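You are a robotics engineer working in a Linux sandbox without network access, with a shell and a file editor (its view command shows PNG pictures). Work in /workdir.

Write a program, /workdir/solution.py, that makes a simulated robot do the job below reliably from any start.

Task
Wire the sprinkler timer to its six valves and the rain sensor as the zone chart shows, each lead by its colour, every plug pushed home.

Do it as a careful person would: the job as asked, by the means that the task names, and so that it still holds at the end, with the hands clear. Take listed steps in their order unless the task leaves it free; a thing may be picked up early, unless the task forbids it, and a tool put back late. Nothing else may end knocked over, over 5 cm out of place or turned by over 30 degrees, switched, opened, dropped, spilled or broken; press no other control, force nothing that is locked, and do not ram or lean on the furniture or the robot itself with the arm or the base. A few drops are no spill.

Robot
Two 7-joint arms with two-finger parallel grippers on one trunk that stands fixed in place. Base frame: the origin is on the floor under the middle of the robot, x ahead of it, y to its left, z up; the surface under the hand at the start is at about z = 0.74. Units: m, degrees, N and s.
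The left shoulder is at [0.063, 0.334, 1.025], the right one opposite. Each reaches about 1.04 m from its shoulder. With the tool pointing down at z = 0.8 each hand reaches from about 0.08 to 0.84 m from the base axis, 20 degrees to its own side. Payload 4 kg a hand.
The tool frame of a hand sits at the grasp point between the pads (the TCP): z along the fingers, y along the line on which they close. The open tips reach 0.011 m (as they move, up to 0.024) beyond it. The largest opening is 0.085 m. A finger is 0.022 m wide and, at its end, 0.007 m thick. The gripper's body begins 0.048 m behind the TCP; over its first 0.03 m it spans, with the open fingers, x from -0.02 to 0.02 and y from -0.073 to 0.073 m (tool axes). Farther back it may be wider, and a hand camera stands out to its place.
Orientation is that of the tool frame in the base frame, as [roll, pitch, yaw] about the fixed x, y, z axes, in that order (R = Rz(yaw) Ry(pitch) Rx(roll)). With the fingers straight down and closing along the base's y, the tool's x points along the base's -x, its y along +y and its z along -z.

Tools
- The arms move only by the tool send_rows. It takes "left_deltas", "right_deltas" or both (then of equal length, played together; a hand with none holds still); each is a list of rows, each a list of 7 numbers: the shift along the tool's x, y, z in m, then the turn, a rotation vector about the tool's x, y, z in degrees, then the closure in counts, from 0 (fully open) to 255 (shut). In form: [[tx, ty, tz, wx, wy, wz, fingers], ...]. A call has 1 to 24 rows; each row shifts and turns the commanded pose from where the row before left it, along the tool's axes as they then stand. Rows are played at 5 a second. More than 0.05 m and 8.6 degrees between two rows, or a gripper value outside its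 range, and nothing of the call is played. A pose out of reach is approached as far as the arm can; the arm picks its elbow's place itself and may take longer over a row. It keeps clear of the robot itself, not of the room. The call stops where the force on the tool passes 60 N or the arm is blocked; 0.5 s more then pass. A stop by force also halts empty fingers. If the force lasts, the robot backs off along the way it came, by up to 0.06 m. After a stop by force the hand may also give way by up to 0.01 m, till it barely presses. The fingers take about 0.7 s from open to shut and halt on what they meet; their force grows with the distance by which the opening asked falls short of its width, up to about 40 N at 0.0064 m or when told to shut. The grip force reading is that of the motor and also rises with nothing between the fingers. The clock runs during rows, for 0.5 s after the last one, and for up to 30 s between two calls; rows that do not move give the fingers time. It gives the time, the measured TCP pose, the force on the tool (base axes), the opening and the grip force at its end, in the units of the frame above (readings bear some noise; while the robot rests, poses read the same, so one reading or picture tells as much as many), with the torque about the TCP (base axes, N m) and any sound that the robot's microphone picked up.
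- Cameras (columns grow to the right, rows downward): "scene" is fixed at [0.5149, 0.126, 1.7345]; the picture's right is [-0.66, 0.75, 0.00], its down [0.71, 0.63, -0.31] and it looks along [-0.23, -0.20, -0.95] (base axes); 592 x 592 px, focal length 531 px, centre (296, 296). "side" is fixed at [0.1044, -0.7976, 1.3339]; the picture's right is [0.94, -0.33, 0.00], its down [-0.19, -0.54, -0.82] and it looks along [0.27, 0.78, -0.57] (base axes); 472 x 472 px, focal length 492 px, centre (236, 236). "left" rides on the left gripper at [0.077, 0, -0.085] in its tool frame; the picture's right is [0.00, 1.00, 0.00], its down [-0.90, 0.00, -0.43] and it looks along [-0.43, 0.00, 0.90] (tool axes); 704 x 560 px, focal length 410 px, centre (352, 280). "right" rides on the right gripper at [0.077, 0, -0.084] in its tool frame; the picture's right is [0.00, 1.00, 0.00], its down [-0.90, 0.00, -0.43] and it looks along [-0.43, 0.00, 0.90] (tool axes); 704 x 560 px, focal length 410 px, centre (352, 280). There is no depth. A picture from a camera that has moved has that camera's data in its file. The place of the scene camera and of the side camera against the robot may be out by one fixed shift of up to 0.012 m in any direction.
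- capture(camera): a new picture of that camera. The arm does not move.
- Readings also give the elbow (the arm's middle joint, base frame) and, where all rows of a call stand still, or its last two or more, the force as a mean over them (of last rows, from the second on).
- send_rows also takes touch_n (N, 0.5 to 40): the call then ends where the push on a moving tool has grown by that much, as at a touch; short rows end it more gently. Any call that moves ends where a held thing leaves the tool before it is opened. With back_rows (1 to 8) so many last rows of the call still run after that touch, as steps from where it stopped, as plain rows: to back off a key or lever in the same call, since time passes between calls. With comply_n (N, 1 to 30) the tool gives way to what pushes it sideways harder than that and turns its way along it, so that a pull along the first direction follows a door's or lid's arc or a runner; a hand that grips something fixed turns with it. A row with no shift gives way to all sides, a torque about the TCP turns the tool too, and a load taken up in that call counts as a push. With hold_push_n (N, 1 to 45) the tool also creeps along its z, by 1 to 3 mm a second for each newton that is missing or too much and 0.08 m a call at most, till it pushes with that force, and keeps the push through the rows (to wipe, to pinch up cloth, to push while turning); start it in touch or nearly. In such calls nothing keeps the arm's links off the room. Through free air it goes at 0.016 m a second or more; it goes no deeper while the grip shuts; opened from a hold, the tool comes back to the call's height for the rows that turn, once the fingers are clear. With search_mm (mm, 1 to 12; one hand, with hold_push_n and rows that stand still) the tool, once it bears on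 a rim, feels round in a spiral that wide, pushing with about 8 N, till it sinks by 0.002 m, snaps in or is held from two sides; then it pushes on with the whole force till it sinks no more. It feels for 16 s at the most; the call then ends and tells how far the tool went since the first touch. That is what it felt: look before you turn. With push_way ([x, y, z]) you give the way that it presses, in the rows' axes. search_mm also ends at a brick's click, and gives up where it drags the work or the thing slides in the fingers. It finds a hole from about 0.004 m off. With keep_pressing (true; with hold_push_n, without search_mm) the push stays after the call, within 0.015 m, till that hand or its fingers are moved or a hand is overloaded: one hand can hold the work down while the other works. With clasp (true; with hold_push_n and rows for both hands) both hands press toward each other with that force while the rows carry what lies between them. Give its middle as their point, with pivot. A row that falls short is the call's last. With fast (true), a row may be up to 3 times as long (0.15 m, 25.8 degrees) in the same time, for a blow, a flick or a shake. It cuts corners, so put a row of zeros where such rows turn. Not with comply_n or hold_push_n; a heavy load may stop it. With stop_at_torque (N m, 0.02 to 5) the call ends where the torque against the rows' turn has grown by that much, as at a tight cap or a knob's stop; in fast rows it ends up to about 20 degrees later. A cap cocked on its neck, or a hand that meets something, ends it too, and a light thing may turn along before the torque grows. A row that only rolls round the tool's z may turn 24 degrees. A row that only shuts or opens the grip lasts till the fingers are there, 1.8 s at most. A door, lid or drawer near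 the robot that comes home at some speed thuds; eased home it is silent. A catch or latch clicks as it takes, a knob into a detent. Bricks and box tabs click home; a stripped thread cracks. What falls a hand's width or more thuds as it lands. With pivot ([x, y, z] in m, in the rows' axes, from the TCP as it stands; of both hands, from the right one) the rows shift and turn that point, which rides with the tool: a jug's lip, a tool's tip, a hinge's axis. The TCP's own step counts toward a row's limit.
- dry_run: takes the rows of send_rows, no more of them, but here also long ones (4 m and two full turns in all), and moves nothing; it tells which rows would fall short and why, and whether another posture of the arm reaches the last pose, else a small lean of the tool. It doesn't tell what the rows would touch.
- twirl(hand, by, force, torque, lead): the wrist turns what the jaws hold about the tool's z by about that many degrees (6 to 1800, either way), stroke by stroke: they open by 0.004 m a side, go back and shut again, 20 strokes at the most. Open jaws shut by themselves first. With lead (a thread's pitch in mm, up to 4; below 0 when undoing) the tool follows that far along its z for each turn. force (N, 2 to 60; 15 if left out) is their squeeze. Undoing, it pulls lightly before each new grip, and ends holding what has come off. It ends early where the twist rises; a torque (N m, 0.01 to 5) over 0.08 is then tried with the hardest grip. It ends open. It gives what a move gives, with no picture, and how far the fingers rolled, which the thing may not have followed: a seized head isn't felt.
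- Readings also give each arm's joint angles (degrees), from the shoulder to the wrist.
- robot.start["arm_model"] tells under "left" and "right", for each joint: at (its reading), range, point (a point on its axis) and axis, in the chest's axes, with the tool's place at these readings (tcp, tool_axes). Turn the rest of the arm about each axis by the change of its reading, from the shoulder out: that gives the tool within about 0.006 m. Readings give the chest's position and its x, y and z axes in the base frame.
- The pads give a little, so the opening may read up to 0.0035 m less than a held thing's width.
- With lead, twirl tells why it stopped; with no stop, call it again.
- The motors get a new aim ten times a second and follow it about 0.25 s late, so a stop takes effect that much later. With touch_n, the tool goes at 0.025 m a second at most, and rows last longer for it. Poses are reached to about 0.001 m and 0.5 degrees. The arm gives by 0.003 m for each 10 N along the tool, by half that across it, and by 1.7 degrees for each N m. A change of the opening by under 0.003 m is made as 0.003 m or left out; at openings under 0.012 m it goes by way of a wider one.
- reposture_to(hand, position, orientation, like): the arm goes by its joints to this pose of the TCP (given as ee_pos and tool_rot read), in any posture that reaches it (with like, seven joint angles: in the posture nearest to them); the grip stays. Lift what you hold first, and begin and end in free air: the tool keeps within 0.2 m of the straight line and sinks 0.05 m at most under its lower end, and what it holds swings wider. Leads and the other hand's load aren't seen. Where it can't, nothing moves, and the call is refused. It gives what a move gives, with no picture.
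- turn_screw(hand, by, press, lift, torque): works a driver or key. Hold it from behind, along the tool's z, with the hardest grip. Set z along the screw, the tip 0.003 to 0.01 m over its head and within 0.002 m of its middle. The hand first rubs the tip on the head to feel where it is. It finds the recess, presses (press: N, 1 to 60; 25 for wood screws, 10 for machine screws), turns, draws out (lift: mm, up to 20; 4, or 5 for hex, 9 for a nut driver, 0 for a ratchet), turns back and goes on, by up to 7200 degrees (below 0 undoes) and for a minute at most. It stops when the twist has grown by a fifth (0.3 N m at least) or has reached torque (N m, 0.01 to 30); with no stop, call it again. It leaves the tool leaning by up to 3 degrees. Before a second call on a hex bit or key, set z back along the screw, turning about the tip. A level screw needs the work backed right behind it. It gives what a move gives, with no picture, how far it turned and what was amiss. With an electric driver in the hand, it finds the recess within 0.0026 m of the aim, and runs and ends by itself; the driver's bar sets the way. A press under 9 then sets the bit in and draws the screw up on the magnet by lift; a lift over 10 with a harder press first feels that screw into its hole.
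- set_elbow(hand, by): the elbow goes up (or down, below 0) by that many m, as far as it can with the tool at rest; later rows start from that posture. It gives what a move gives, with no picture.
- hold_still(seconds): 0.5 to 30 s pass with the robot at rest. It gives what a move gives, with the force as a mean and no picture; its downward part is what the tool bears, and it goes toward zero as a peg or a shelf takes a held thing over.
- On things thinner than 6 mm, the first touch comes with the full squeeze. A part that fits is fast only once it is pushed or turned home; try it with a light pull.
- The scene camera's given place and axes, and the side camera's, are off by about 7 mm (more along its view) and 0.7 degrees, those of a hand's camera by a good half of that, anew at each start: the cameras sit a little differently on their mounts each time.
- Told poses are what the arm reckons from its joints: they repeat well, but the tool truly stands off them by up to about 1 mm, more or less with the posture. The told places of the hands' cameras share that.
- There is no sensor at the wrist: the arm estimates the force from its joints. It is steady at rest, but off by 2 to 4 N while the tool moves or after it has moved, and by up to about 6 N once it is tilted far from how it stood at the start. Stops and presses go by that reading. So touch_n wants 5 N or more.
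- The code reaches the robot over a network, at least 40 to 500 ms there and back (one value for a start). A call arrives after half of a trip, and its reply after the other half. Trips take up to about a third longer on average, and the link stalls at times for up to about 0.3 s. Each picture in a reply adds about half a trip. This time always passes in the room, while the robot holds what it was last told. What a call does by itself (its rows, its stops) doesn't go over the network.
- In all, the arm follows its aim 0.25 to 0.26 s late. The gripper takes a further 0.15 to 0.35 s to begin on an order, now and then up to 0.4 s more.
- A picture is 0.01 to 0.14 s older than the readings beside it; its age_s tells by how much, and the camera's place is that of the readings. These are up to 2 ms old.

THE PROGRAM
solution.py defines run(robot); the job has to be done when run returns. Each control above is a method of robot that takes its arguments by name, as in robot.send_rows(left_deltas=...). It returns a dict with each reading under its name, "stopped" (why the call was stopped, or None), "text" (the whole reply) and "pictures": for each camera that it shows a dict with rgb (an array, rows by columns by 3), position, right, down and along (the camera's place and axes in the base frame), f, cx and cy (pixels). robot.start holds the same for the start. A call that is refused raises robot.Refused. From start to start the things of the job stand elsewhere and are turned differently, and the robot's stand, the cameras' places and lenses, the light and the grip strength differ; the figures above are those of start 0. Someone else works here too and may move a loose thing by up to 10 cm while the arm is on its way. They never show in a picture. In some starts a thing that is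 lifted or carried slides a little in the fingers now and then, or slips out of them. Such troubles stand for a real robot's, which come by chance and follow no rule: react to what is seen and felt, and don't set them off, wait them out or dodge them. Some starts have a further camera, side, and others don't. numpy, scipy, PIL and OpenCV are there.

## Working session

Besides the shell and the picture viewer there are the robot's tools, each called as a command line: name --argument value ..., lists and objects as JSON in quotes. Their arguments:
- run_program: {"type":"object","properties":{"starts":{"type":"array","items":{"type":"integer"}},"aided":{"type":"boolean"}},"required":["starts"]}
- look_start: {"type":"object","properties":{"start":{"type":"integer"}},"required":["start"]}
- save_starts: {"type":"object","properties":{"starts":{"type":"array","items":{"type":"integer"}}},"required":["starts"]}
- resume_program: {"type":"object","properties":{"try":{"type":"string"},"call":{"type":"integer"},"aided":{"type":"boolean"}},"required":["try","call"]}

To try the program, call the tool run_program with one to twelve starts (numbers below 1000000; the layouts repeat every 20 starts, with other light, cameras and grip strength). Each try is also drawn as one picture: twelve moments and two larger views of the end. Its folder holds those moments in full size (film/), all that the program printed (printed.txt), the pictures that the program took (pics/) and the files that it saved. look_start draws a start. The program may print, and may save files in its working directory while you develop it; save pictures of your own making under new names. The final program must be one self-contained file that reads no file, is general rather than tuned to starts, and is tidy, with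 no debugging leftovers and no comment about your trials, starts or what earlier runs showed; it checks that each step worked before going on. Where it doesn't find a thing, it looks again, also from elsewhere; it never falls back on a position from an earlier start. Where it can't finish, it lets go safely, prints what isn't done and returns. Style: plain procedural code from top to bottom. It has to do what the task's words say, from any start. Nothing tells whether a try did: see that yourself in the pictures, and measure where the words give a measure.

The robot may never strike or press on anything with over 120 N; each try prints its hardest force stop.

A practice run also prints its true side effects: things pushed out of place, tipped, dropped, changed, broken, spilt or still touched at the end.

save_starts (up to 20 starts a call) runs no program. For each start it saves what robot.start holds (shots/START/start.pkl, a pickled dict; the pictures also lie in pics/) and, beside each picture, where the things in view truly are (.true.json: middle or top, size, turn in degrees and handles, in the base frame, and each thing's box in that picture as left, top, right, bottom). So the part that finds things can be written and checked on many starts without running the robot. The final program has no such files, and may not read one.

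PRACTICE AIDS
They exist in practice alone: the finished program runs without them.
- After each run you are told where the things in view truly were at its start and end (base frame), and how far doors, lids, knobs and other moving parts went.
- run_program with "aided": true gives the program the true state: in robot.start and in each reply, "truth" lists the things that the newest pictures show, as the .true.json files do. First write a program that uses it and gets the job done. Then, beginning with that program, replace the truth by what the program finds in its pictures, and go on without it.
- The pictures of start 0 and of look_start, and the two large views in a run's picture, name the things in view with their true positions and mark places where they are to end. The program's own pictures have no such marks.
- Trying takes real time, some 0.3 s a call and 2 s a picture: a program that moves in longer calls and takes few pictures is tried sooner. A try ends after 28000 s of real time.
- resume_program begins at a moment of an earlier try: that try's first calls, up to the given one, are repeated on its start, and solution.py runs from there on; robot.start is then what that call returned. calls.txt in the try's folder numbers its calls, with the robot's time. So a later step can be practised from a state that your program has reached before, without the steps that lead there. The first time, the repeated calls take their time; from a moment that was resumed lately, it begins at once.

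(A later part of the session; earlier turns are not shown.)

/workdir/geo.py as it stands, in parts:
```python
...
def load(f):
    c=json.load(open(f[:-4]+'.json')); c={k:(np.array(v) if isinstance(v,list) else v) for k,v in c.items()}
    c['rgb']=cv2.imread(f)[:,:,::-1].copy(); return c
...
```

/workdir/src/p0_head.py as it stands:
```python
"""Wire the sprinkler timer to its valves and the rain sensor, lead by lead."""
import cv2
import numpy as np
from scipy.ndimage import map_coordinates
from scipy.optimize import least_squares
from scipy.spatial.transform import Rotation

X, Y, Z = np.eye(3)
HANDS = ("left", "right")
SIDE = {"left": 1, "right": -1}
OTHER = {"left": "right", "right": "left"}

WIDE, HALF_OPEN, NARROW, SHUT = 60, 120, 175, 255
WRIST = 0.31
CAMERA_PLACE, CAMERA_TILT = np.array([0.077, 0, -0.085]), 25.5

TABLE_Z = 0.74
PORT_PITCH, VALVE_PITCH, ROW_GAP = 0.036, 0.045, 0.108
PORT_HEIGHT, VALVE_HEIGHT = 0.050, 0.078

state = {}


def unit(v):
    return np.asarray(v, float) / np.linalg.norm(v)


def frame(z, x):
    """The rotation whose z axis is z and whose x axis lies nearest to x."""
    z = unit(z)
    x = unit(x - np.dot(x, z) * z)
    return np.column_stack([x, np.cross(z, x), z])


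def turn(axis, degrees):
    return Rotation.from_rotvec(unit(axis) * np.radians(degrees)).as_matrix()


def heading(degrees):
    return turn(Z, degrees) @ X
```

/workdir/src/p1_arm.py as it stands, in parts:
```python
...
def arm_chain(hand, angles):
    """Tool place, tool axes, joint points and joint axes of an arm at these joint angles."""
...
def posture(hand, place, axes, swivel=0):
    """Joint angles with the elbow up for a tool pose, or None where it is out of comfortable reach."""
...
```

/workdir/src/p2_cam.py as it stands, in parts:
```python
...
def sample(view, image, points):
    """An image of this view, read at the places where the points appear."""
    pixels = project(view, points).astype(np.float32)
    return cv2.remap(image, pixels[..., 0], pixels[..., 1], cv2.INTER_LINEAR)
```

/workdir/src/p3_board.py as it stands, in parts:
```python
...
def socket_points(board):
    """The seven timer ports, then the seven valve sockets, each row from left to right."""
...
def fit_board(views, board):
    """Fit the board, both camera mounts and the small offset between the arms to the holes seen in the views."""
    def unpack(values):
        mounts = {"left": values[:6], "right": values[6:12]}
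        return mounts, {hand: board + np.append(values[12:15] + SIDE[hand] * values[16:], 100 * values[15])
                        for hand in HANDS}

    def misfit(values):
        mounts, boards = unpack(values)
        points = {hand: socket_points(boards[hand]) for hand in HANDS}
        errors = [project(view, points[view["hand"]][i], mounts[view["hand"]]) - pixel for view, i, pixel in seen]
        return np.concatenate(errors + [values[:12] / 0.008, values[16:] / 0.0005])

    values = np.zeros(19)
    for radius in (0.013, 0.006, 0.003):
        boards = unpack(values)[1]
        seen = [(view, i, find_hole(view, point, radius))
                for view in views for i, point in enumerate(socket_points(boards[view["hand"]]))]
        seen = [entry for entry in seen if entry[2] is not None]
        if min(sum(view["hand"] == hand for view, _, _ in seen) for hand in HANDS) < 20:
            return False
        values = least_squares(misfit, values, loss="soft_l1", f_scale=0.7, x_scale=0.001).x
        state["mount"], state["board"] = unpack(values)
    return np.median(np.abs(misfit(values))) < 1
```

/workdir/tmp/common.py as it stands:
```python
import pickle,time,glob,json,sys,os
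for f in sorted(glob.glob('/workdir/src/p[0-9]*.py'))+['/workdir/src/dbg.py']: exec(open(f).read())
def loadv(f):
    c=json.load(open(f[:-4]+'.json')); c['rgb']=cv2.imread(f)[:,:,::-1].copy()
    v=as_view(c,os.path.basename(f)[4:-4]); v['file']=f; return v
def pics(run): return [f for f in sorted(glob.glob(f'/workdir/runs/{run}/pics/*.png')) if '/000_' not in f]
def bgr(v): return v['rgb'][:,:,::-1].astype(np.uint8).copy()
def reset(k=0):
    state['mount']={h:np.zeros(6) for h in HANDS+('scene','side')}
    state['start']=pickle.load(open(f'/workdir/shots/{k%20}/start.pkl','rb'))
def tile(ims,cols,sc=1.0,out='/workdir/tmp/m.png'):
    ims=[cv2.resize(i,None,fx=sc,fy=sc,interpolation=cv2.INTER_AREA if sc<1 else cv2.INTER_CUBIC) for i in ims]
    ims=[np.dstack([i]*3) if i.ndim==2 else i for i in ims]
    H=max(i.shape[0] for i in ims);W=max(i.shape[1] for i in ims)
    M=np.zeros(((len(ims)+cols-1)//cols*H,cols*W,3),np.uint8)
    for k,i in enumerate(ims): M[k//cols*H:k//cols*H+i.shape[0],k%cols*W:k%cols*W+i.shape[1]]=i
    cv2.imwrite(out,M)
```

View /workdir/tmp/m.png

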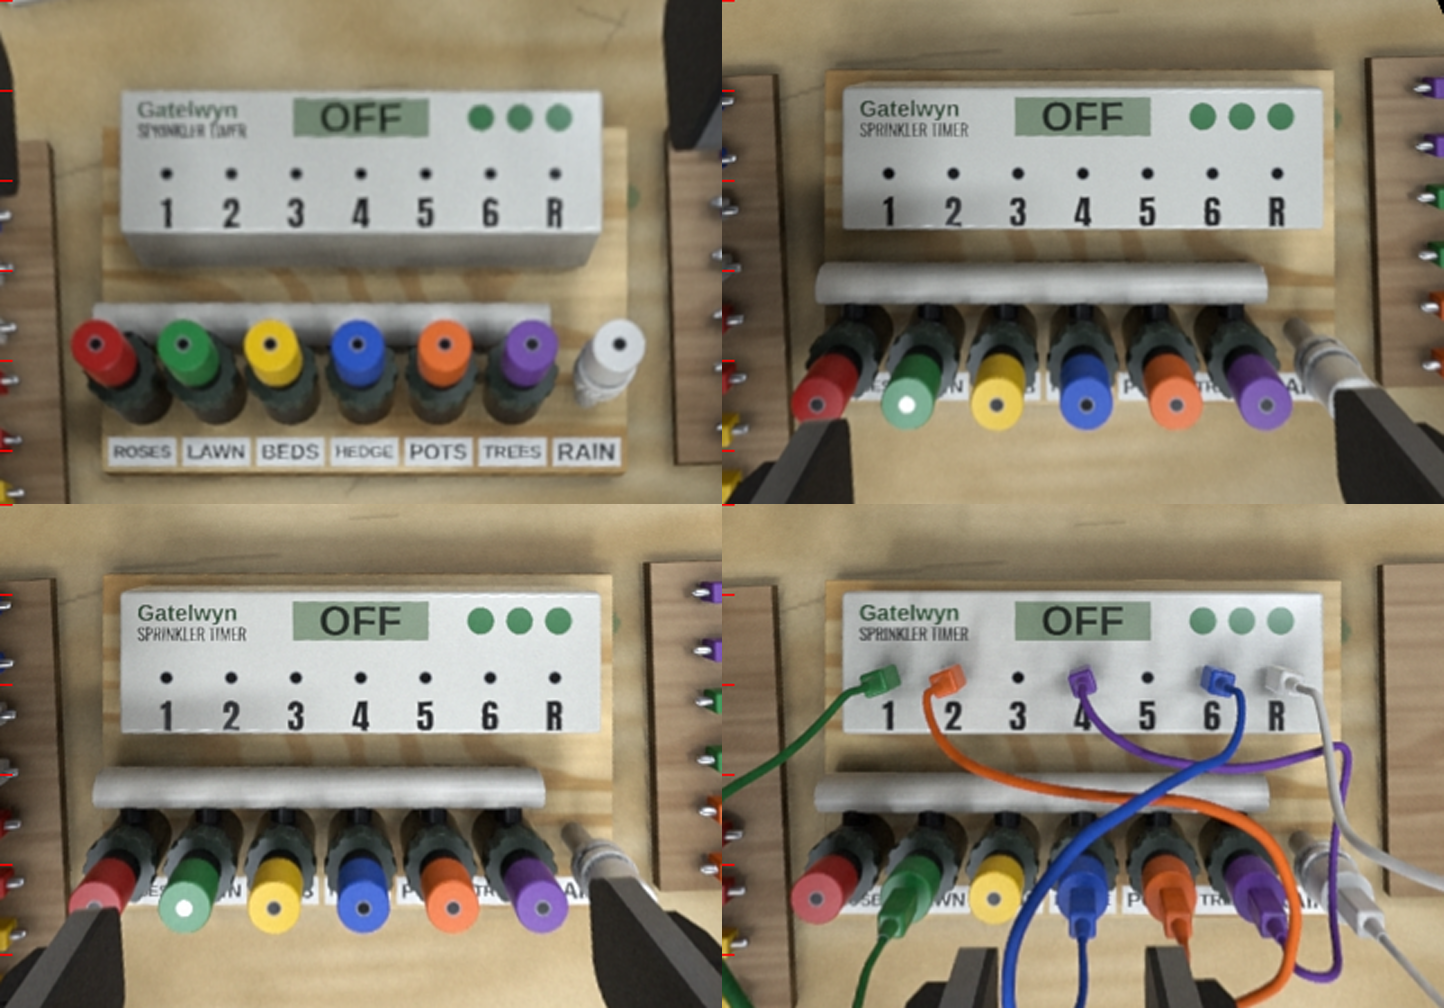

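```bash
cd /workdir; cat >> src/p3_board.py <<'E'
def timer_face(view, board, margin, step):
    """The print on the timer's top, seen from straight above, with a margin round it."""
    ahead = np.arange(-round((0.036 + margin) / step), round((0.036 + margin) / step) + 1) * step
    across = np.arange(-round((0.13 + margin) / step), round((0.13 + margin) / step) + 1) * step
    middle = socket_points(board)[3] + 0.0075 * heading(board[3])
    points = middle + ahead[:, None, None] * heading(board[3]) + across[:, None] * heading(board[3] + 90)
    shade = np.log(sample(view, view["rgb"].mean(axis=2), points) + 20)
    return cv2.GaussianBlur(shade, (0, 0), 0.001 / step) - cv2.GaussianBlur(shade, (0, 0), 0.004 / step)


def follow_board(view):
    """Find the timer's print again in a new view and update the board's place; False if it is not seen."""
    board = state["board"][view["hand"]]
    for reach, step, angles in ((0.12, 0.002, np.arange(-30, 31, 1.5)), (0.004, 0.0005, np.arange(-1.2, 1.3, 0.2))):
        known = timer_face(*state["face"], 0, step)
        turned = [board + [0, 0, 0, angle] for angle in angles]
        scores = np.array([cv2.matchTemplate(timer_face(view, guess, reach, step), known, cv2.TM_CCOEFF_NORMED)
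                           for guess in turned])
        k, i, j = np.unravel_index(scores.argmax(), scores.shape)
        board = turned[k] + np.append(turn(Z, turned[k][3]) @ [i * step - reach, j * step - reach, 0], 0)
    dbg("FOLLOW", scores.max(), (board - state["board"][view["hand"]]) * [1000, 1000, 1000, 1])
    if scores.max() < 0.35:
        return False
    change = board - state["board"][view["hand"]]
    if np.hypot(*change[:2]) > 0.0015 or abs(change[3]) > 0.7:
        state["board"] = {hand: state["board"][hand] + change for hand in HANDS}
    return True


E
python - <<'E'
import re
s=open('/workdir/src/p3_board.py').read()
print(repr(s[s.index('return np.median(np.abs(misfit'):][:120]))
E
cat >> src/dbg.py <<'E'
def dbg(*a): print(*[np.round(x,4) if isinstance(x,(float,np.floating)) else x for x in a])

E
cat > tmp/t9.py <<'E'
exec(open('/workdir/tmp/common.py').read())
reset(11)
fs=pics('012_start11')
cal=pickle.load(open('/workdir/tmp/cal_012_11.pkl','rb')); state.update(cal)
state['face']=(loadv(fs[3]),cal['board']['left'])
for f in fs[8:]:
    if 'side' in f: continue
    v=loadv(f)
    if v['axes'][2,2]<-0.8:
        state['board']=dict(cal['board']); t=time.time()
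        print(os.path.basename(f),v['place'].round(2),end=' '); follow_board(v)
print(time.time()-t)
E
python tmp/t9.py
```

```text
'return np.median(np.abs(misfit(values))) < 1\n\ndef timer_face(view, board, margin, step):\n    """The print on the timer\'s'
043_right.png [ 0.48 -0.16  1.09] FOLLOW 0.0 [50.2511 69.1333  0.     -1.2   ]
047_right.png [ 0.53 -0.18  0.95] FOLLOW 0.0 [80.1016  8.2943  0.     15.3   ]
053_right.png [ 0.53 -0.2   0.98] FOLLOW 0.0 [55.9448 -6.7714  0.     18.3   ]
057_left.png [ 0.53 -0.26  1.05] FOLLOW 0.0 [-33.0613  46.1343   0.      -4.2   ]
064_left.png [ 0.58 -0.27  1.02] FOLLOW 0.0 [ 62.6101  88.6226   0.     -10.2   ]
087_left.png [ 0.61 -0.02  1.01] FOLLOW 0.9621 [0.5297 0.4684 0.     0.    ]
092_left.png [ 0.61 -0.02  0.91] FOLLOW 0.5608 [1.0288 0.4377 0.     0.    ]
098_left.png [ 0.5  -0.05  1.16] FOLLOW 0.3993 [-0.4992  0.0289  0.      0.2   ]
104_left.png [ 0.5  -0.04  1.1 ] FOLLOW 0.0 [38.8617 67.3917  0.     18.3   ]
108_left.png [ 0.5  -0.13  1.03] FOLLOW 0.0 [ 48.7246 -20.9427   0.      -1.2   ]
113_left.png [ 0.5  -0.13  0.93] FOLLOW 0.0 [ 56.2189 -29.4182   0.      -1.2   ]
118_left.png [ 0.59 -0.04  1.11] FOLLOW 0.9349 [0. 0. 0. 0.]
125_right.png [ 0.48 -0.16  1.09] FOLLOW 0.2854 [-0.0365 -0.5407  0.     -0.3   ]
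129_right.png [ 0.46 -0.18  0.95] FOLLOW 0.0 [-14.1481   3.345    0.      22.8   ]
134_right.png [ 0.47 -0.2   0.98] FOLLOW 0.0 [ 51.5818 -10.9225   0.      19.8   ]
138_left.png [ 0.46 -0.26  1.05] FOLLOW 0.0 [-42.307  128.1459   0.     -11.7   ]
144_left.png [ 0.51 -0.27  1.02] FOLLOW 0.0 [  7.744   95.4932   0.     -13.2   ]
165_left.png [0.61 0.09 1.01] FOLLOW 0.7295 [0. 0. 0. 0.]
169_left.png [0.62 0.09 0.91] FOLLOW 0.3208 [ 0.5638  0.9655  0.     -0.2   ]
175_left.png [0.51 0.06 1.16] FOLLOW 0.393 [0. 0. 0. 0.]
181_left.png [0.51 0.06 1.1 ] FOLLOW 0.0 [ 88.0103 106.4355   0.      18.3   ]
185_left.png [0.51 0.05 1.03] FOLLOW 0.0 [53.1058 82.9843  0.     -1.2   ]
189_left.png [0.51 0.06 0.94] FOLLOW 0.0 [ 71.4489 -93.0009   0.      16.8   ]
195_left.png [ 0.6  -0.04  1.11] FOLLOW 0.8815 [0. 0. 0. 0.]
201_right.png [ 0.48 -0.16  1.09] FOLLOW 0.0 [82.5522 52.8611  0.     18.3   ]
205_right.png [ 0.4  -0.18  0.95] FOLLOW 0.0 [-67.6525   8.1347   0.      19.8   ]
210_right.png [ 0.39 -0.19  0.98] FOLLOW 0.0 [-103.109    -4.2683    0.       22.8   ]
214_left.png [ 0.4  -0.26  1.05] FOLLOW 0.4352 [-0.0272 -0.4993  0.      0.4   ]
220_left.png [ 0.44 -0.27  1.02] FOLLOW 0.3527 [-0.0266 -0.5203  0.      0.6   ]
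240_left.png [0.61 0.05 1.01] FOLLOW 0.7852 [ 0.4991 -0.0307  0.      0.    ]
244_left.png [0.61 0.05 0.91] FOLLOW 0.3211 [1.0288 0.4377 0.     0.    ]
249_left.png [0.5  0.03 1.16] FOLLOW 0.3132 [0.  0.  0.  0.2]
256_left.png [0.5  0.03 1.1 ] FOLLOW 0.2761 [-0.4991  0.0307  0.      0.    ]
259_left.png [ 0.5  -0.08  1.03] FOLLOW 0.0 [54.3792 12.1795  0.      0.3   ]
264_left.png [ 0.5  -0.08  0.94] FOLLOW 0.0 [38.0423 13.7428  0.      1.8   ]
266_left.png [ 0.5  -0.08  0.94] FOLLOW 0.0 [38.3891 12.7423  0.      0.3   ]
271_left.png [ 0.59 -0.04  1.11] FOLLOW 0.8337 [0. 0. 0. 0.]
276_left.png [0.48 0.09 1.08] FOLLOW 0.0 [102.7361 -55.459    0.     -19.2   ]
280_left.png [0.55 0.11 0.94] FOLLOW 0.0 [ 40.8879 -16.0281   0.     -19.2   ]
285_left.png [0.55 0.13 0.98] FOLLOW 0.0 [-79.4015 -52.351    0.      27.3   ]
288_right.png [0.55 0.19 1.05] FOLLOW 0.0 [   9.7942 -111.2604    0.      -19.2   ]
295_right.png [0.6  0.2  1.02] FOLLOW 0.0 [  67.8658 -116.3744    0.        0.3   ]
314_right.png [ 0.6  -0.13  1.02] FOLLOW 0.7651 [-0.0307 -0.4991  0.      0.    ]
318_right.png [ 0.61 -0.13  0.91] FOLLOW 0.4424 [-0.0324 -0.4989  0.     -0.2   ]
324_right.png [ 0.5  -0.1   1.17] FOLLOW 0.4628 [-0.4989  0.0324  0.     -0.2   ]
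330_right.png [ 0.5  -0.1   1.11] FOLLOW 0.381 [-0.4991  0.0307  0.      0.    ]
333_right.png [ 0.5  -0.04  1.03] FOLLOW 0.0 [67.1844 42.0214  0.     -8.7   ]
337_right.png [ 0.5  -0.04  0.94] FOLLOW 0.0 [41.1016 34.6238  0.     -2.7   ]
343_right.png [ 0.59 -0.04  1.11] FOLLOW 0.7676 [0. 0. 0. 0.]
349_left.png [0.48 0.09 1.08] FOLLOW 0.0 [ 42.6692 -52.8014   0.     -20.7   ]
352_left.png [0.48 0.11 0.94] FOLLOW 0.0 [  5.9143 -41.5403   0.       7.8   ]
357_left.png [0.48 0.13 0.98] FOLLOW 0.0 [-45.7683 -26.4105   0.       7.8   ]
361_right.png [0.48 0.2  1.06] FOLLOW 0.0 [-77.4761 -94.1531   0.     -26.7   ]
367_right.png [0.53 0.2  1.02] FOLLOW 0.0 [-14.6271 -98.8575   0.      -7.2   ]
386_right.png [ 0.6  -0.17  1.01] FOLLOW 0.6652 [-0.0307 -0.4991  0.      0.    ]
390_right.png [ 0.6  -0.17  0.91] FOLLOW 0.3056 [ 0.4647 -0.533   0.     -0.4   ]
395_right.png [ 0.5  -0.14  1.17] FOLLOW 0.5042 [-0.0289 -0.4992  0.      0.2   ]
402_right.png [ 0.5  -0.14  1.11] FOLLOW 0.3911 [-0.0289 -0.4992  0.      0.2   ]
405_right.png [ 0.5  -0.17  1.03] FOLLOW 0.0 [57.5035 44.0893  0.      0.3   ]
409_right.png [ 0.5  -0.17  0.94] FOLLOW 0.0 [102.5929  58.6091   0.     -29.7   ]
414_right.png [ 0.59 -0.04  1.11] FOLLOW 0.735 [0. 0. 0. 0.]
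421_left.png [0.48 0.09 1.08] FOLLOW 0.0 [-54.3048 -41.4264   0.     -29.7   ]
424_left.png [0.4  0.11 0.95] FOLLOW 0.0 [-91.9261 -19.8852   0.     -14.7   ]
429_left.png [0.41 0.13 0.98] FOLLOW 0.0 [-44.9652  -8.37     0.     -10.2   ]
432_right.png [0.41 0.19 1.05] FOLLOW 0.3538 [ 3.4644 -0.7155  0.      0.2   ]
438_right.png [0.46 0.2  1.02] FOLLOW 0.0 [  32.2523 -102.4418    0.      -23.7   ]
457_right.png [ 0.61 -0.02  1.02] FOLLOW 0.7096 [ 0.   0.   0.  -0.2]
461_right.png [ 0.61 -0.02  0.91] FOLLOW 0.3371 [ 0.4702 -0.5281  0.      0.2   ]
467_right.png [0.51 0.   1.17] FOLLOW 0.1916 [-0.4991  0.0307  0.      0.    ]
473_right.png [0.51 0.   1.11] FOLLOW 0.0 [ 61.7141   5.7868   0.     -13.2   ]
476_right.png [0.51 0.1  1.03] FOLLOW 0.0 [118.3033  11.0902   0.      27.3   ]
480_right.png [0.51 0.1  0.94] FOLLOW 0.0 [ 75.1283 -67.2625   0.      16.8   ]
482_right.png [0.51 0.1  0.94] FOLLOW 0.0 [52.3065 84.4313  0.      4.8   ]
488_right.png [ 0.59 -0.04  1.12] FOLLOW 0.6867 [-0.4991  0.0307  0.      0.    ]
493_left.png [0.48 0.09 1.08] FOLLOW 0.0 [ 25.5734 -71.6184   0.      -1.2   ]
496_left.png [0.34 0.11 0.95] FOLLOW 0.0 [29.1694 13.1222  0.     22.8   ]
501_left.png [0.34 0.13 0.98] FOLLOW 0.0 [-103.767     1.7048    0.      -17.7   ]
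504_right.png [0.35 0.19 1.05] FOLLOW 0.2726 [ 3.4932 -0.2181  0.      0.4   ]
511_right.png [0.39 0.2  1.02] FOLLOW 0.0 [ -99.8313 -106.8474    0.        9.3   ]
529_right.png [ 0.61 -0.1   1.01] FOLLOW 0.6618 [-0.0307 -0.4991  0.      0.    ]
533_right.png [ 0.61 -0.1   0.91] FOLLOW 0.3103 [-0.0307 -0.4991  0.      0.    ]
539_right.png [ 0.5  -0.07  1.17] FOLLOW 0.2537 [-0.0272 -0.4993  0.      0.4   ]
545_right.png [ 0.5  -0.07  1.11] FOLLOW 0.1986 [-0.4989  0.0324  0.     -0.2   ]
548_right.png [0.51 0.01 1.03] FOLLOW 0.0 [ 56.5738 106.8164   0.      -1.2   ]
552_right.png [0.51 0.   0.88] FOLLOW 0.0 [ 46.2253 -63.7895   0.       7.8   ]
554_right.png [0.51 0.   0.88] FOLLOW 0.0 [  31.8352 -111.3849    0.        3.3   ]
566_right.png [0.51 0.   0.88] FOLLOW 0.0 [ 80.4166 -86.4577   0.      21.3   ]
568_right.png [0.51 0.   0.88] FOLLOW 0.0 [ 73.849  -76.5385   0.      18.3   ]
580_right.png [0.5  0.   0.88] FOLLOW 0.0 [ 41.2878 -54.2175   0.       7.8   ]
582_right.png [0.5  0.   0.88] FOLLOW 0.0 [ 65.6174 -91.379    0.      18.3   ]
588_right.png [ 0.59 -0.04  1.11] FOLLOW 0.1489 [ 52.4185 -60.2928   0.       1.    ]
0.5263290405273438
```

```bash
cd /workdir; python - <<'E'
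s=open('src/p3_board.py').read()
s=s.replace("< 1\n\ndef timer_face","< 1\n\n\ndef timer_face").replace("((0.12, 0.002,","((0.15, 0.002,").replace("scores.max() < 0.35","scores.max() < 0.3")
open('src/p3_board.py','w').write(s.rstrip('\n')+'\n\n')
E
cat > src/p6_grip.py <<'E'

# ---------------------------------------------------------------- grips and meeting places

def pick_grip(centre, pin, approach):
    """The tool pose that holds a plug crosswise by its front half, with the camera on the cable's side."""
    return centre + 0.014 * pin - 0.0185 * approach, frame(approach, -pin)


def catch_grip(centre, pin, approach):
    """The same, but deeper between the fingers and with the camera on the pin's side."""
    return centre + 0.014 * pin - 0.005 * approach, frame(approach, pin)


def rear_grip(centre, pin, camera_side):
    """The tool pose that holds a plug by its rear half, pin first, as for pushing it in."""
    return centre - 0.021 * pin, frame(pin, camera_side)


def shifted(tool_pose, shift):
    return tool_pose[0] + shift, tool_pose[1]


def backed(tool_pose, distance):
    return shifted(tool_pose, -distance * tool_pose[1][:, 2])


def arm_line(hand, place, axes):
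    """Points along an arm from its foot to its hand, or None where the pose is out of comfortable reach."""
    angles = posture(hand, place, axes)
    if angles is None or angles[3] > 135:
        return None
    corners = [*arm_chain(hand, angles)[2][[0, 1, 3, 5]], place - 0.2 * axes[:, 2]]
    return np.concatenate([np.linspace(a, b, 8) for a, b in zip(corners, corners[1:])])


def clearance(poses):
    lines = [arm_line(hand, *poses[hand]) for hand in HANDS]
    if any(line is None for line in lines):
        return 0
    return np.linalg.norm(lines[0][:, None] - lines[1], axis=2).min()


def crosswise(feeder, ahead):
    """The level direction in which the feeding hand points when the other one faces this way."""
    return SIDE[feeder] * np.cross(ahead, Z)


def side_meeting(feeder, far_plug):
    """Where, beside the board, the first plug changes hands: its place and pin, and the way the taker faces."""
    taker, side, board = OTHER[feeder], SIDE[feeder], state["board"][feeder]
    roomy = np.array([0.5, board[1] + 0.25 * side, 0])
    for share in np.linspace(0, 1, 11):
        for angle in range(-10, 51, 5):
            ahead = heading(side * angle)
            across = crosswise(feeder, ahead)
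            pin = turn(np.cross(ahead, Z), 55) @ -Z
            centre = ((1 - share) * (far_plug + HANG_BEHIND * ahead) + share * roomy) * [1, 1, 0] + 0.895 * Z
            taking = rear_grip(centre, pin, ahead)
            catching = catch_grip(centre - HANG_BEHIND * ahead, -Z, across)
            stages = [(pick_grip(centre, pin, across), taking), (catching, shifted(taking, 0.28 * Z)),
                      (shifted(catching, 0.1 * Z), shifted(taking, 0.28 * Z)),
                      (backed(catching, 0.11), shifted(taking, 0.28 * Z))]
            if (side * (centre - board[:3])[1] > 0.2
                    and all(clearance({feeder: a, taker: b}) > 0.21 for a, b in stages)):
                dbg("MEET", share, angle, centre)
                return centre, pin, ahead
    return None


def high_meeting(feeder, port):
    """Where, above the plugged leads, the second plug changes hands: its place and pin, and the way the taker faces."""
    taker, side = OTHER[feeder], SIDE[feeder]
    options = []
    for angle in range(-30, 31, 10):
        ahead = heading(side * angle)
        across = crosswise(feeder, ahead)
        pin = turn(np.cross(across, Z), -40) @ -Z
        centre = (port - 0.11 * ahead - 0.04 * across) * [1, 1, 0] + 1.02 * Z
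        holding = catch_grip(centre, pin, np.cross(pin, ahead) * side)
        room = min(clearance({feeder: holding, taker: pose_then}) for pose_then in
                   (rear_grip(port, -Z, ahead), rear_grip(port + 0.3 * Z, -Z, ahead), rear_grip(centre, pin, -ahead)))
        options.append((min(room, 0.23) - 0.0002 * abs(angle + 10), centre, pin, ahead))
        dbg(angle, room, holding[1][:, 2])
    return max(options, key=lambda option: option[0])[1:]

E
sed -i 's/^PORT_HEIGHT, VALVE_HEIGHT = 0.050, 0.078/&\nHANG_BEHIND = 0.06/' src/p0_head.py
cat > tmp/t10.py <<'E'
exec(open('/workdir/tmp/common.py').read())
reset(0)
state['board']={h:np.array([0.36,-0.1,0.74,0]) for h in HANDS}
for A in HANDS:
  for x in (0.41,0.53):
    for y in (-0.25,0,0.18):
        print(A,x,y); c,pin,f=high_meeting(A,np.array([x,y,0.79])); print(c,pin,f)
        break
E
python tmp/t10.py
```

```text
left 0.41 -0.25
-30 0 [-0.383  -0.6634 -0.6428]
-20 0.2346 [-0.262  -0.7198 -0.6428]
-10 0.2343 [-0.133  -0.7544 -0.6428]
0 0.2304 [ 0.     -0.766  -0.6428]
10 0.2266 [ 0.133  -0.7544 -0.6428]
20 0.2203 [ 0.262  -0.7198 -0.6428]
30 0.2051 [ 0.383  -0.6634 -0.6428]
[ 0.3086 -0.1915  1.02  ] [ 0.1116  0.633  -0.766 ] [ 0.9848 -0.1736  0.    ]
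left 0.53 -0.25
-30 0 [-0.383  -0.6634 -0.6428]
-20 0.2346 [-0.262  -0.7198 -0.6428]
-10 0.2324 [-0.133  -0.7544 -0.6428]
0 0.2271 [ 0.     -0.766  -0.6428]
10 0.2181 [ 0.133  -0.7544 -0.6428]
20 0.2082 [ 0.262  -0.7198 -0.6428]
30 0.195 [ 0.383  -0.6634 -0.6428]
[ 0.4286 -0.1915  1.02  ] [ 0.1116  0.633  -0.766 ] [ 0.9848 -0.1736  0.    ]
right 0.41 -0.25
-30 0 [-0.383   0.6634 -0.6428]
-20 0 [-0.262   0.7198 -0.6428]
-10 0 [-0.133   0.7544 -0.6428]
0 0 [-0.      0.766  -0.6428]
10 0 [ 0.133   0.7544 -0.6428]
20 0 [ 0.262   0.7198 -0.6428]
30 0 [ 0.383   0.6634 -0.6428]
[ 0.3086 -0.3085  1.02  ] [ 0.1116 -0.633  -0.766 ] [0.9848 0.1736 0.    ]
right 0.53 -0.25
-30 0 [-0.383   0.6634 -0.6428]
-20 0 [-0.262   0.7198 -0.6428]
-10 0 [-0.133   0.7544 -0.6428]
0 0 [-0.      0.766  -0.6428]
10 0 [ 0.133   0.7544 -0.6428]
20 0 [ 0.262   0.7198 -0.6428]
30 0 [ 0.383   0.6634 -0.6428]
[ 0.4286 -0.3085  1.02  ] [ 0.1116 -0.633  -0.766 ] [0.9848 0.1736 0.    ]
```

```bash
cd /workdir; cat > tmp/t10.py <<'E'
exec(open('/workdir/tmp/common.py').read())
reset(0)
A='left';B='right';side=1
def fq(h,p):
    q=posture(h,*p)
    return ' '*19+'-' if q is None else ''.join(f'{v:5.0f}' for v in q[3:])
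for x in (0.41,0.53):
  for y in (-0.26,-0.1,0.05,0.16,0.26):
    port=np.array([x,y,0.79])
    for angle in (-30,-15,0,15,30):
        ahead = heading(side * angle)
        across = crosswise(A, ahead)
        pin = turn(np.cross(across, Z), -40) @ -Z
        centre = (port - 0.11 * ahead - 0.04 * across) * [1, 1, 0] + 1.02 * Z
        holding = catch_grip(centre, pin, np.cross(pin, ahead) * side)
        ps=(rear_grip(port, -Z, ahead), rear_grip(port + 0.3 * Z, -Z, ahead), rear_grip(centre, pin, -ahead), backed(rear_grip(centre, pin, -ahead),0.1))
        print(x,y,f'{angle:4d}',fq(A,holding),'|',fq(A,backed(holding,0.09)),'|',*[fq(B,p)+' |' for p in ps[1:]],np.round([clearance({A:holding,B:p}) for p in ps[:3]],2))
E
python tmp/t10.py
```

```text
0.41 -0.26  -30    90  -57   66  -67 |    85  -52   77  -70 |    88    0   86  -41 |                    - |   123  -41   81 -171 | [0.23 0.29 0.  ]
0.41 -0.26  -15   103  -67   48  -70 |   102  -59   59  -75 |    88    0   86  -26 |   130  -44   68 -155 |   117  -37   90 -154 | [0.23 0.29 0.31]
0.41 -0.26    0   111  -79   29  -75 |   113  -66   37  -86 |    88    0   86  -11 |   124  -37   78 -142 |   109  -32   97 -142 | [0.23 0.29 0.31]
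0.41 -0.26   15   112  -97    9  -75 |   117  -56   13 -115 |    88    0   86    4 |   116  -30   86 -131 |    99  -27  103 -132 | [0.22 0.29 0.31]
0.41 -0.26   30   106   83   11   88 |   112   56   16  113 |    88    0   86   19 |   108  -24   92 -122 |    89  -22  109 -124 | [0.2  0.24 0.25]
0.41 -0.1  -30   104  -51   74  -52 |    95  -45   87  -56 |    78    0   88  -63 |   129  -36   23  141 |   123  -27   45  134 | [0.23 0.29 0.31]
0.41 -0.1  -15   118  -62   60  -56 |   112  -53   74  -61 |    78    0   88  -48 |                    - |   121  -41   64  171 | [0.23 0.29 0.  ]
0.41 -0.1    0   128  -76   43  -60 |   125  -61   57  -70 |    78    0   88  -33 |   125  -48   57 -166 |   115  -41   78 -168 | [0.23 0.29 0.31]
0.41 -0.1   15   133 -100   22  -60 |   133  -65   32  -91 |    78    0   88  -18 |   119  -43   70 -152 |   107  -37   89 -153 | [0.23 0.29 0.31]
0.41 -0.1   30   131  -26   -8 -157 |   133   32    9  145 |    78    0   88   -3 |   112  -36   80 -141 |    97  -32   98 -143 | [0.22 0.29 0.31]
0.41 0.05  -30   108  -40   85  -40 |    94  -36   99  -43 |    56    0   95  -77 |   113   -2   18   92 |   112   -1   32   92 | [0.23 0.29 0.31]
0.41 0.05  -15   122  -48   74  -43 |   111  -41   89  -46 |    56    0   95  -62 |   116  -40   25  146 |   113  -30   41  138 | [0.23 0.29 0.31]
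0.41 0.05    0   134  -59   63  -49 |   125  -47   81  -53 |    56    0   95  -47 |                    - |   110  -41   57  168 | [0.23 0.29 0.  ]
0.41 0.05   15                    - |   137  -54   71  -66 |    56    0   95  -32 |   111  -48   55 -170 |                    - | [0 0 0]
0.41 0.05   30                    - |   143  -54   40 -103 |    56    0   95  -17 |   105  -43   69 -158 |    94  -39   86 -160 | [0 0 0]
0.41 0.16  -30   104  -30   93  -31 |    88  -28  107  -34 |                    - |    96   11   23   75 |    98    9   34   76 | [0.23 0.   0.27]
0.41 0.16  -15   117  -37   85  -35 |   103  -32   99  -37 |                    - |   101  -24   24  123 |   102  -19   36  119 | [0.24 0.   0.31]
0.41 0.16    0   130  -45   76  -39 |   118  -37   92  -41 |                    - |   102  -43   35  158 |   101  -37   48  153 | [0.23 0.   0.31]
0.41 0.16   15   141  -54   68  -45 |   130  -42   88  -46 |                    - |                    - |                    - | [0 0 0]
0.41 0.16   30                    - |   140  -46   86  -57 |                    - |    94  -45   64 -169 |    85  -41   79 -172 | [0 0 0]
0.41 0.26  -30    96  -22  100  -24 |                    - |                    - |    77   14   32   70 |    81   13   39   70 | [0.23 0.   0.2 ]
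0.41 0.26  -15   108  -28   93  -28 |    92  -26  107  -30 |                    - |    84  -12   28  108 |    87  -11   37  107 | [0.23 0.   0.25]
0.41 0.26    0   121  -34   85  -32 |   106  -30  100  -34 |                    - |    86  -34   35  143 |    87  -31   45  140 | [0.23 0.   0.3 ]
0.41 0.26   15   133  -41   78  -35 |   120  -34   95  -37 |                    - |    85  -43   48  165 |    83  -39   60  163 | [0.23 0.   0.31]
0.41 0.26   30                    - |   132  -37   93  -41 |                    - |                    - |                    - | [0 0 0]
0.53 -0.26  -30    66  -52   78  -73 |    58  -49   89  -76 |    66    0   91  -38 |                    - |                    - | [0.23 0.29 0.  ]
0.53 -0.26  -15    83  -59   59  -76 |    82  -54   69  -79 |    66    0   91  -23 |   114  -46   64 -160 |   104  -40   82 -162 | [0.23 0.29 0.31]
0.53 -0.26    0    95  -67   40  -81 |    97  -60   48  -86 |    66    0   91   -8 |   106  -39   76 -148 |    93  -36   93 -151 | [0.23 0.29 0.31]
0.53 -0.26   15    99  -73   20  -91 |   105  -61   26 -101 |    66    0   91    7 |    97  -33   87 -139 |    80  -31  104 -142 | [0.21 0.29 0.31]
0.53 -0.26   30                    - |                    - |    66    0   91   22 |    86  -27   97 -130 |    66  -26  114 -133 | [0 0 0]
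0.53 -0.1  -30    80  -48   84  -58 |    69  -45   96  -62 |    54    0   96  -56 |   115  -45   31  159 |   112  -37   47  152 | [0.23 0.29 0.31]
0.53 -0.1  -15    97  -56   68  -61 |    91  -50   80  -65 |    54    0   96  -41 |                    - |                    - | [0.23 0.29 0.  ]
0.53 -0.1    0   110  -67   51  -65 |   108  -58   63  -70 |    54    0   96  -26 |   108  -46   61 -165 |    99  -41   78 -168 | [0.23 0.29 0.31]
0.53 -0.1   15   118  -82   32  -68 |   120  -66   42  -81 |    54    0   96  -11 |   100  -41   75 -154 |    88  -37   91 -156 | [0.23 0.29 0.31]
0.53 -0.1   30   120 -108   12  -62 |   124  -63   16 -106 |    54    0   96    4 |    90  -35   86 -144 |    74  -33  103 -147 | [0.21 0.29 0.31]
0.53 0.05  -30    84  -40   93  -47 |    68  -38  106  -51 |                    - |   101  -25   24  125 |   101  -20   36  121 | [0.24 0.   0.31]
0.53 0.05  -15   100  -48   79  -50 |    90  -43   92  -54 |                    - |   102  -43   35  158 |   100  -37   48  154 | [0.23 0.   0.31]
0.53 0.05    0   115  -58   65  -54 |   108  -50   79  -58 |                    - |                    - |                    - | [0.23 0.   0.  ]
0.53 0.05   15   126  -71   49  -58 |   122  -58   64  -66 |                    - |    93  -45   65 -169 |    84  -41   79 -172 | [0.23 0.   0.31]
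0.53 0.05   30   133  -90   30  -61 |   132  -65   43  -82 |                    - |    84  -40   79 -158 |    71  -38   94 -162 | [0.22 0.   0.31]
0.53 0.16  -30    80  -34  100  -40 |                    - |                    - |    84   -9   28  103 |    88   -8   36  102 | [0.23 0.   0.3 ]
0.53 0.16  -15    96  -40   88  -43 |    82  -37  102  -47 |                    - |    88  -32   34  139 |    89  -29   43  137 | [0.24 0.   0.31]
0.53 0.16    0   112  -48   76  -47 |   101  -43   90  -50 |                    - |    86  -42   46  163 |    85  -39   57  161 | [0.23 0.   0.31]
0.53 0.16   15   125  -59   63  -51 |   117  -49   78  -56 |                    - |                    - |                    - | [0.23 0.   0.  ]
0.53 0.16   30   135  -74   47  -57 |   130  -57   65  -66 |                    - |    72  -42   76 -170 |    62  -40   90 -173 | [0 0 0]
0.53 0.26  -30    71  -28  109  -34 |                    - |                    - |    64   -0   36   91 |    70   -0   42   91 | [0.   0.   0.25]
0.53 0.26  -15    88  -34   97  -38 |    71  -33  111  -42 |                    - |    70  -22   37  123 |    74  -21   44  123 | [0.   0.   0.31]
0.53 0.26    0   104  -41   85  -42 |    91  -37   99  -45 |                    - |    70  -35   47  149 |    71  -34   56  149 | [0.   0.   0.31]
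0.53 0.26   15   118  -50   74  -46 |   108  -43   88  -49 |                    - |    66  -40   60  167 |    63  -39   71  166 | [0.   0.   0.31]
0.53 0.26   30   131  -61   61  -51 |   123  -50   78  -55 |                    - |                    - |                    - | [0 0 0]
```

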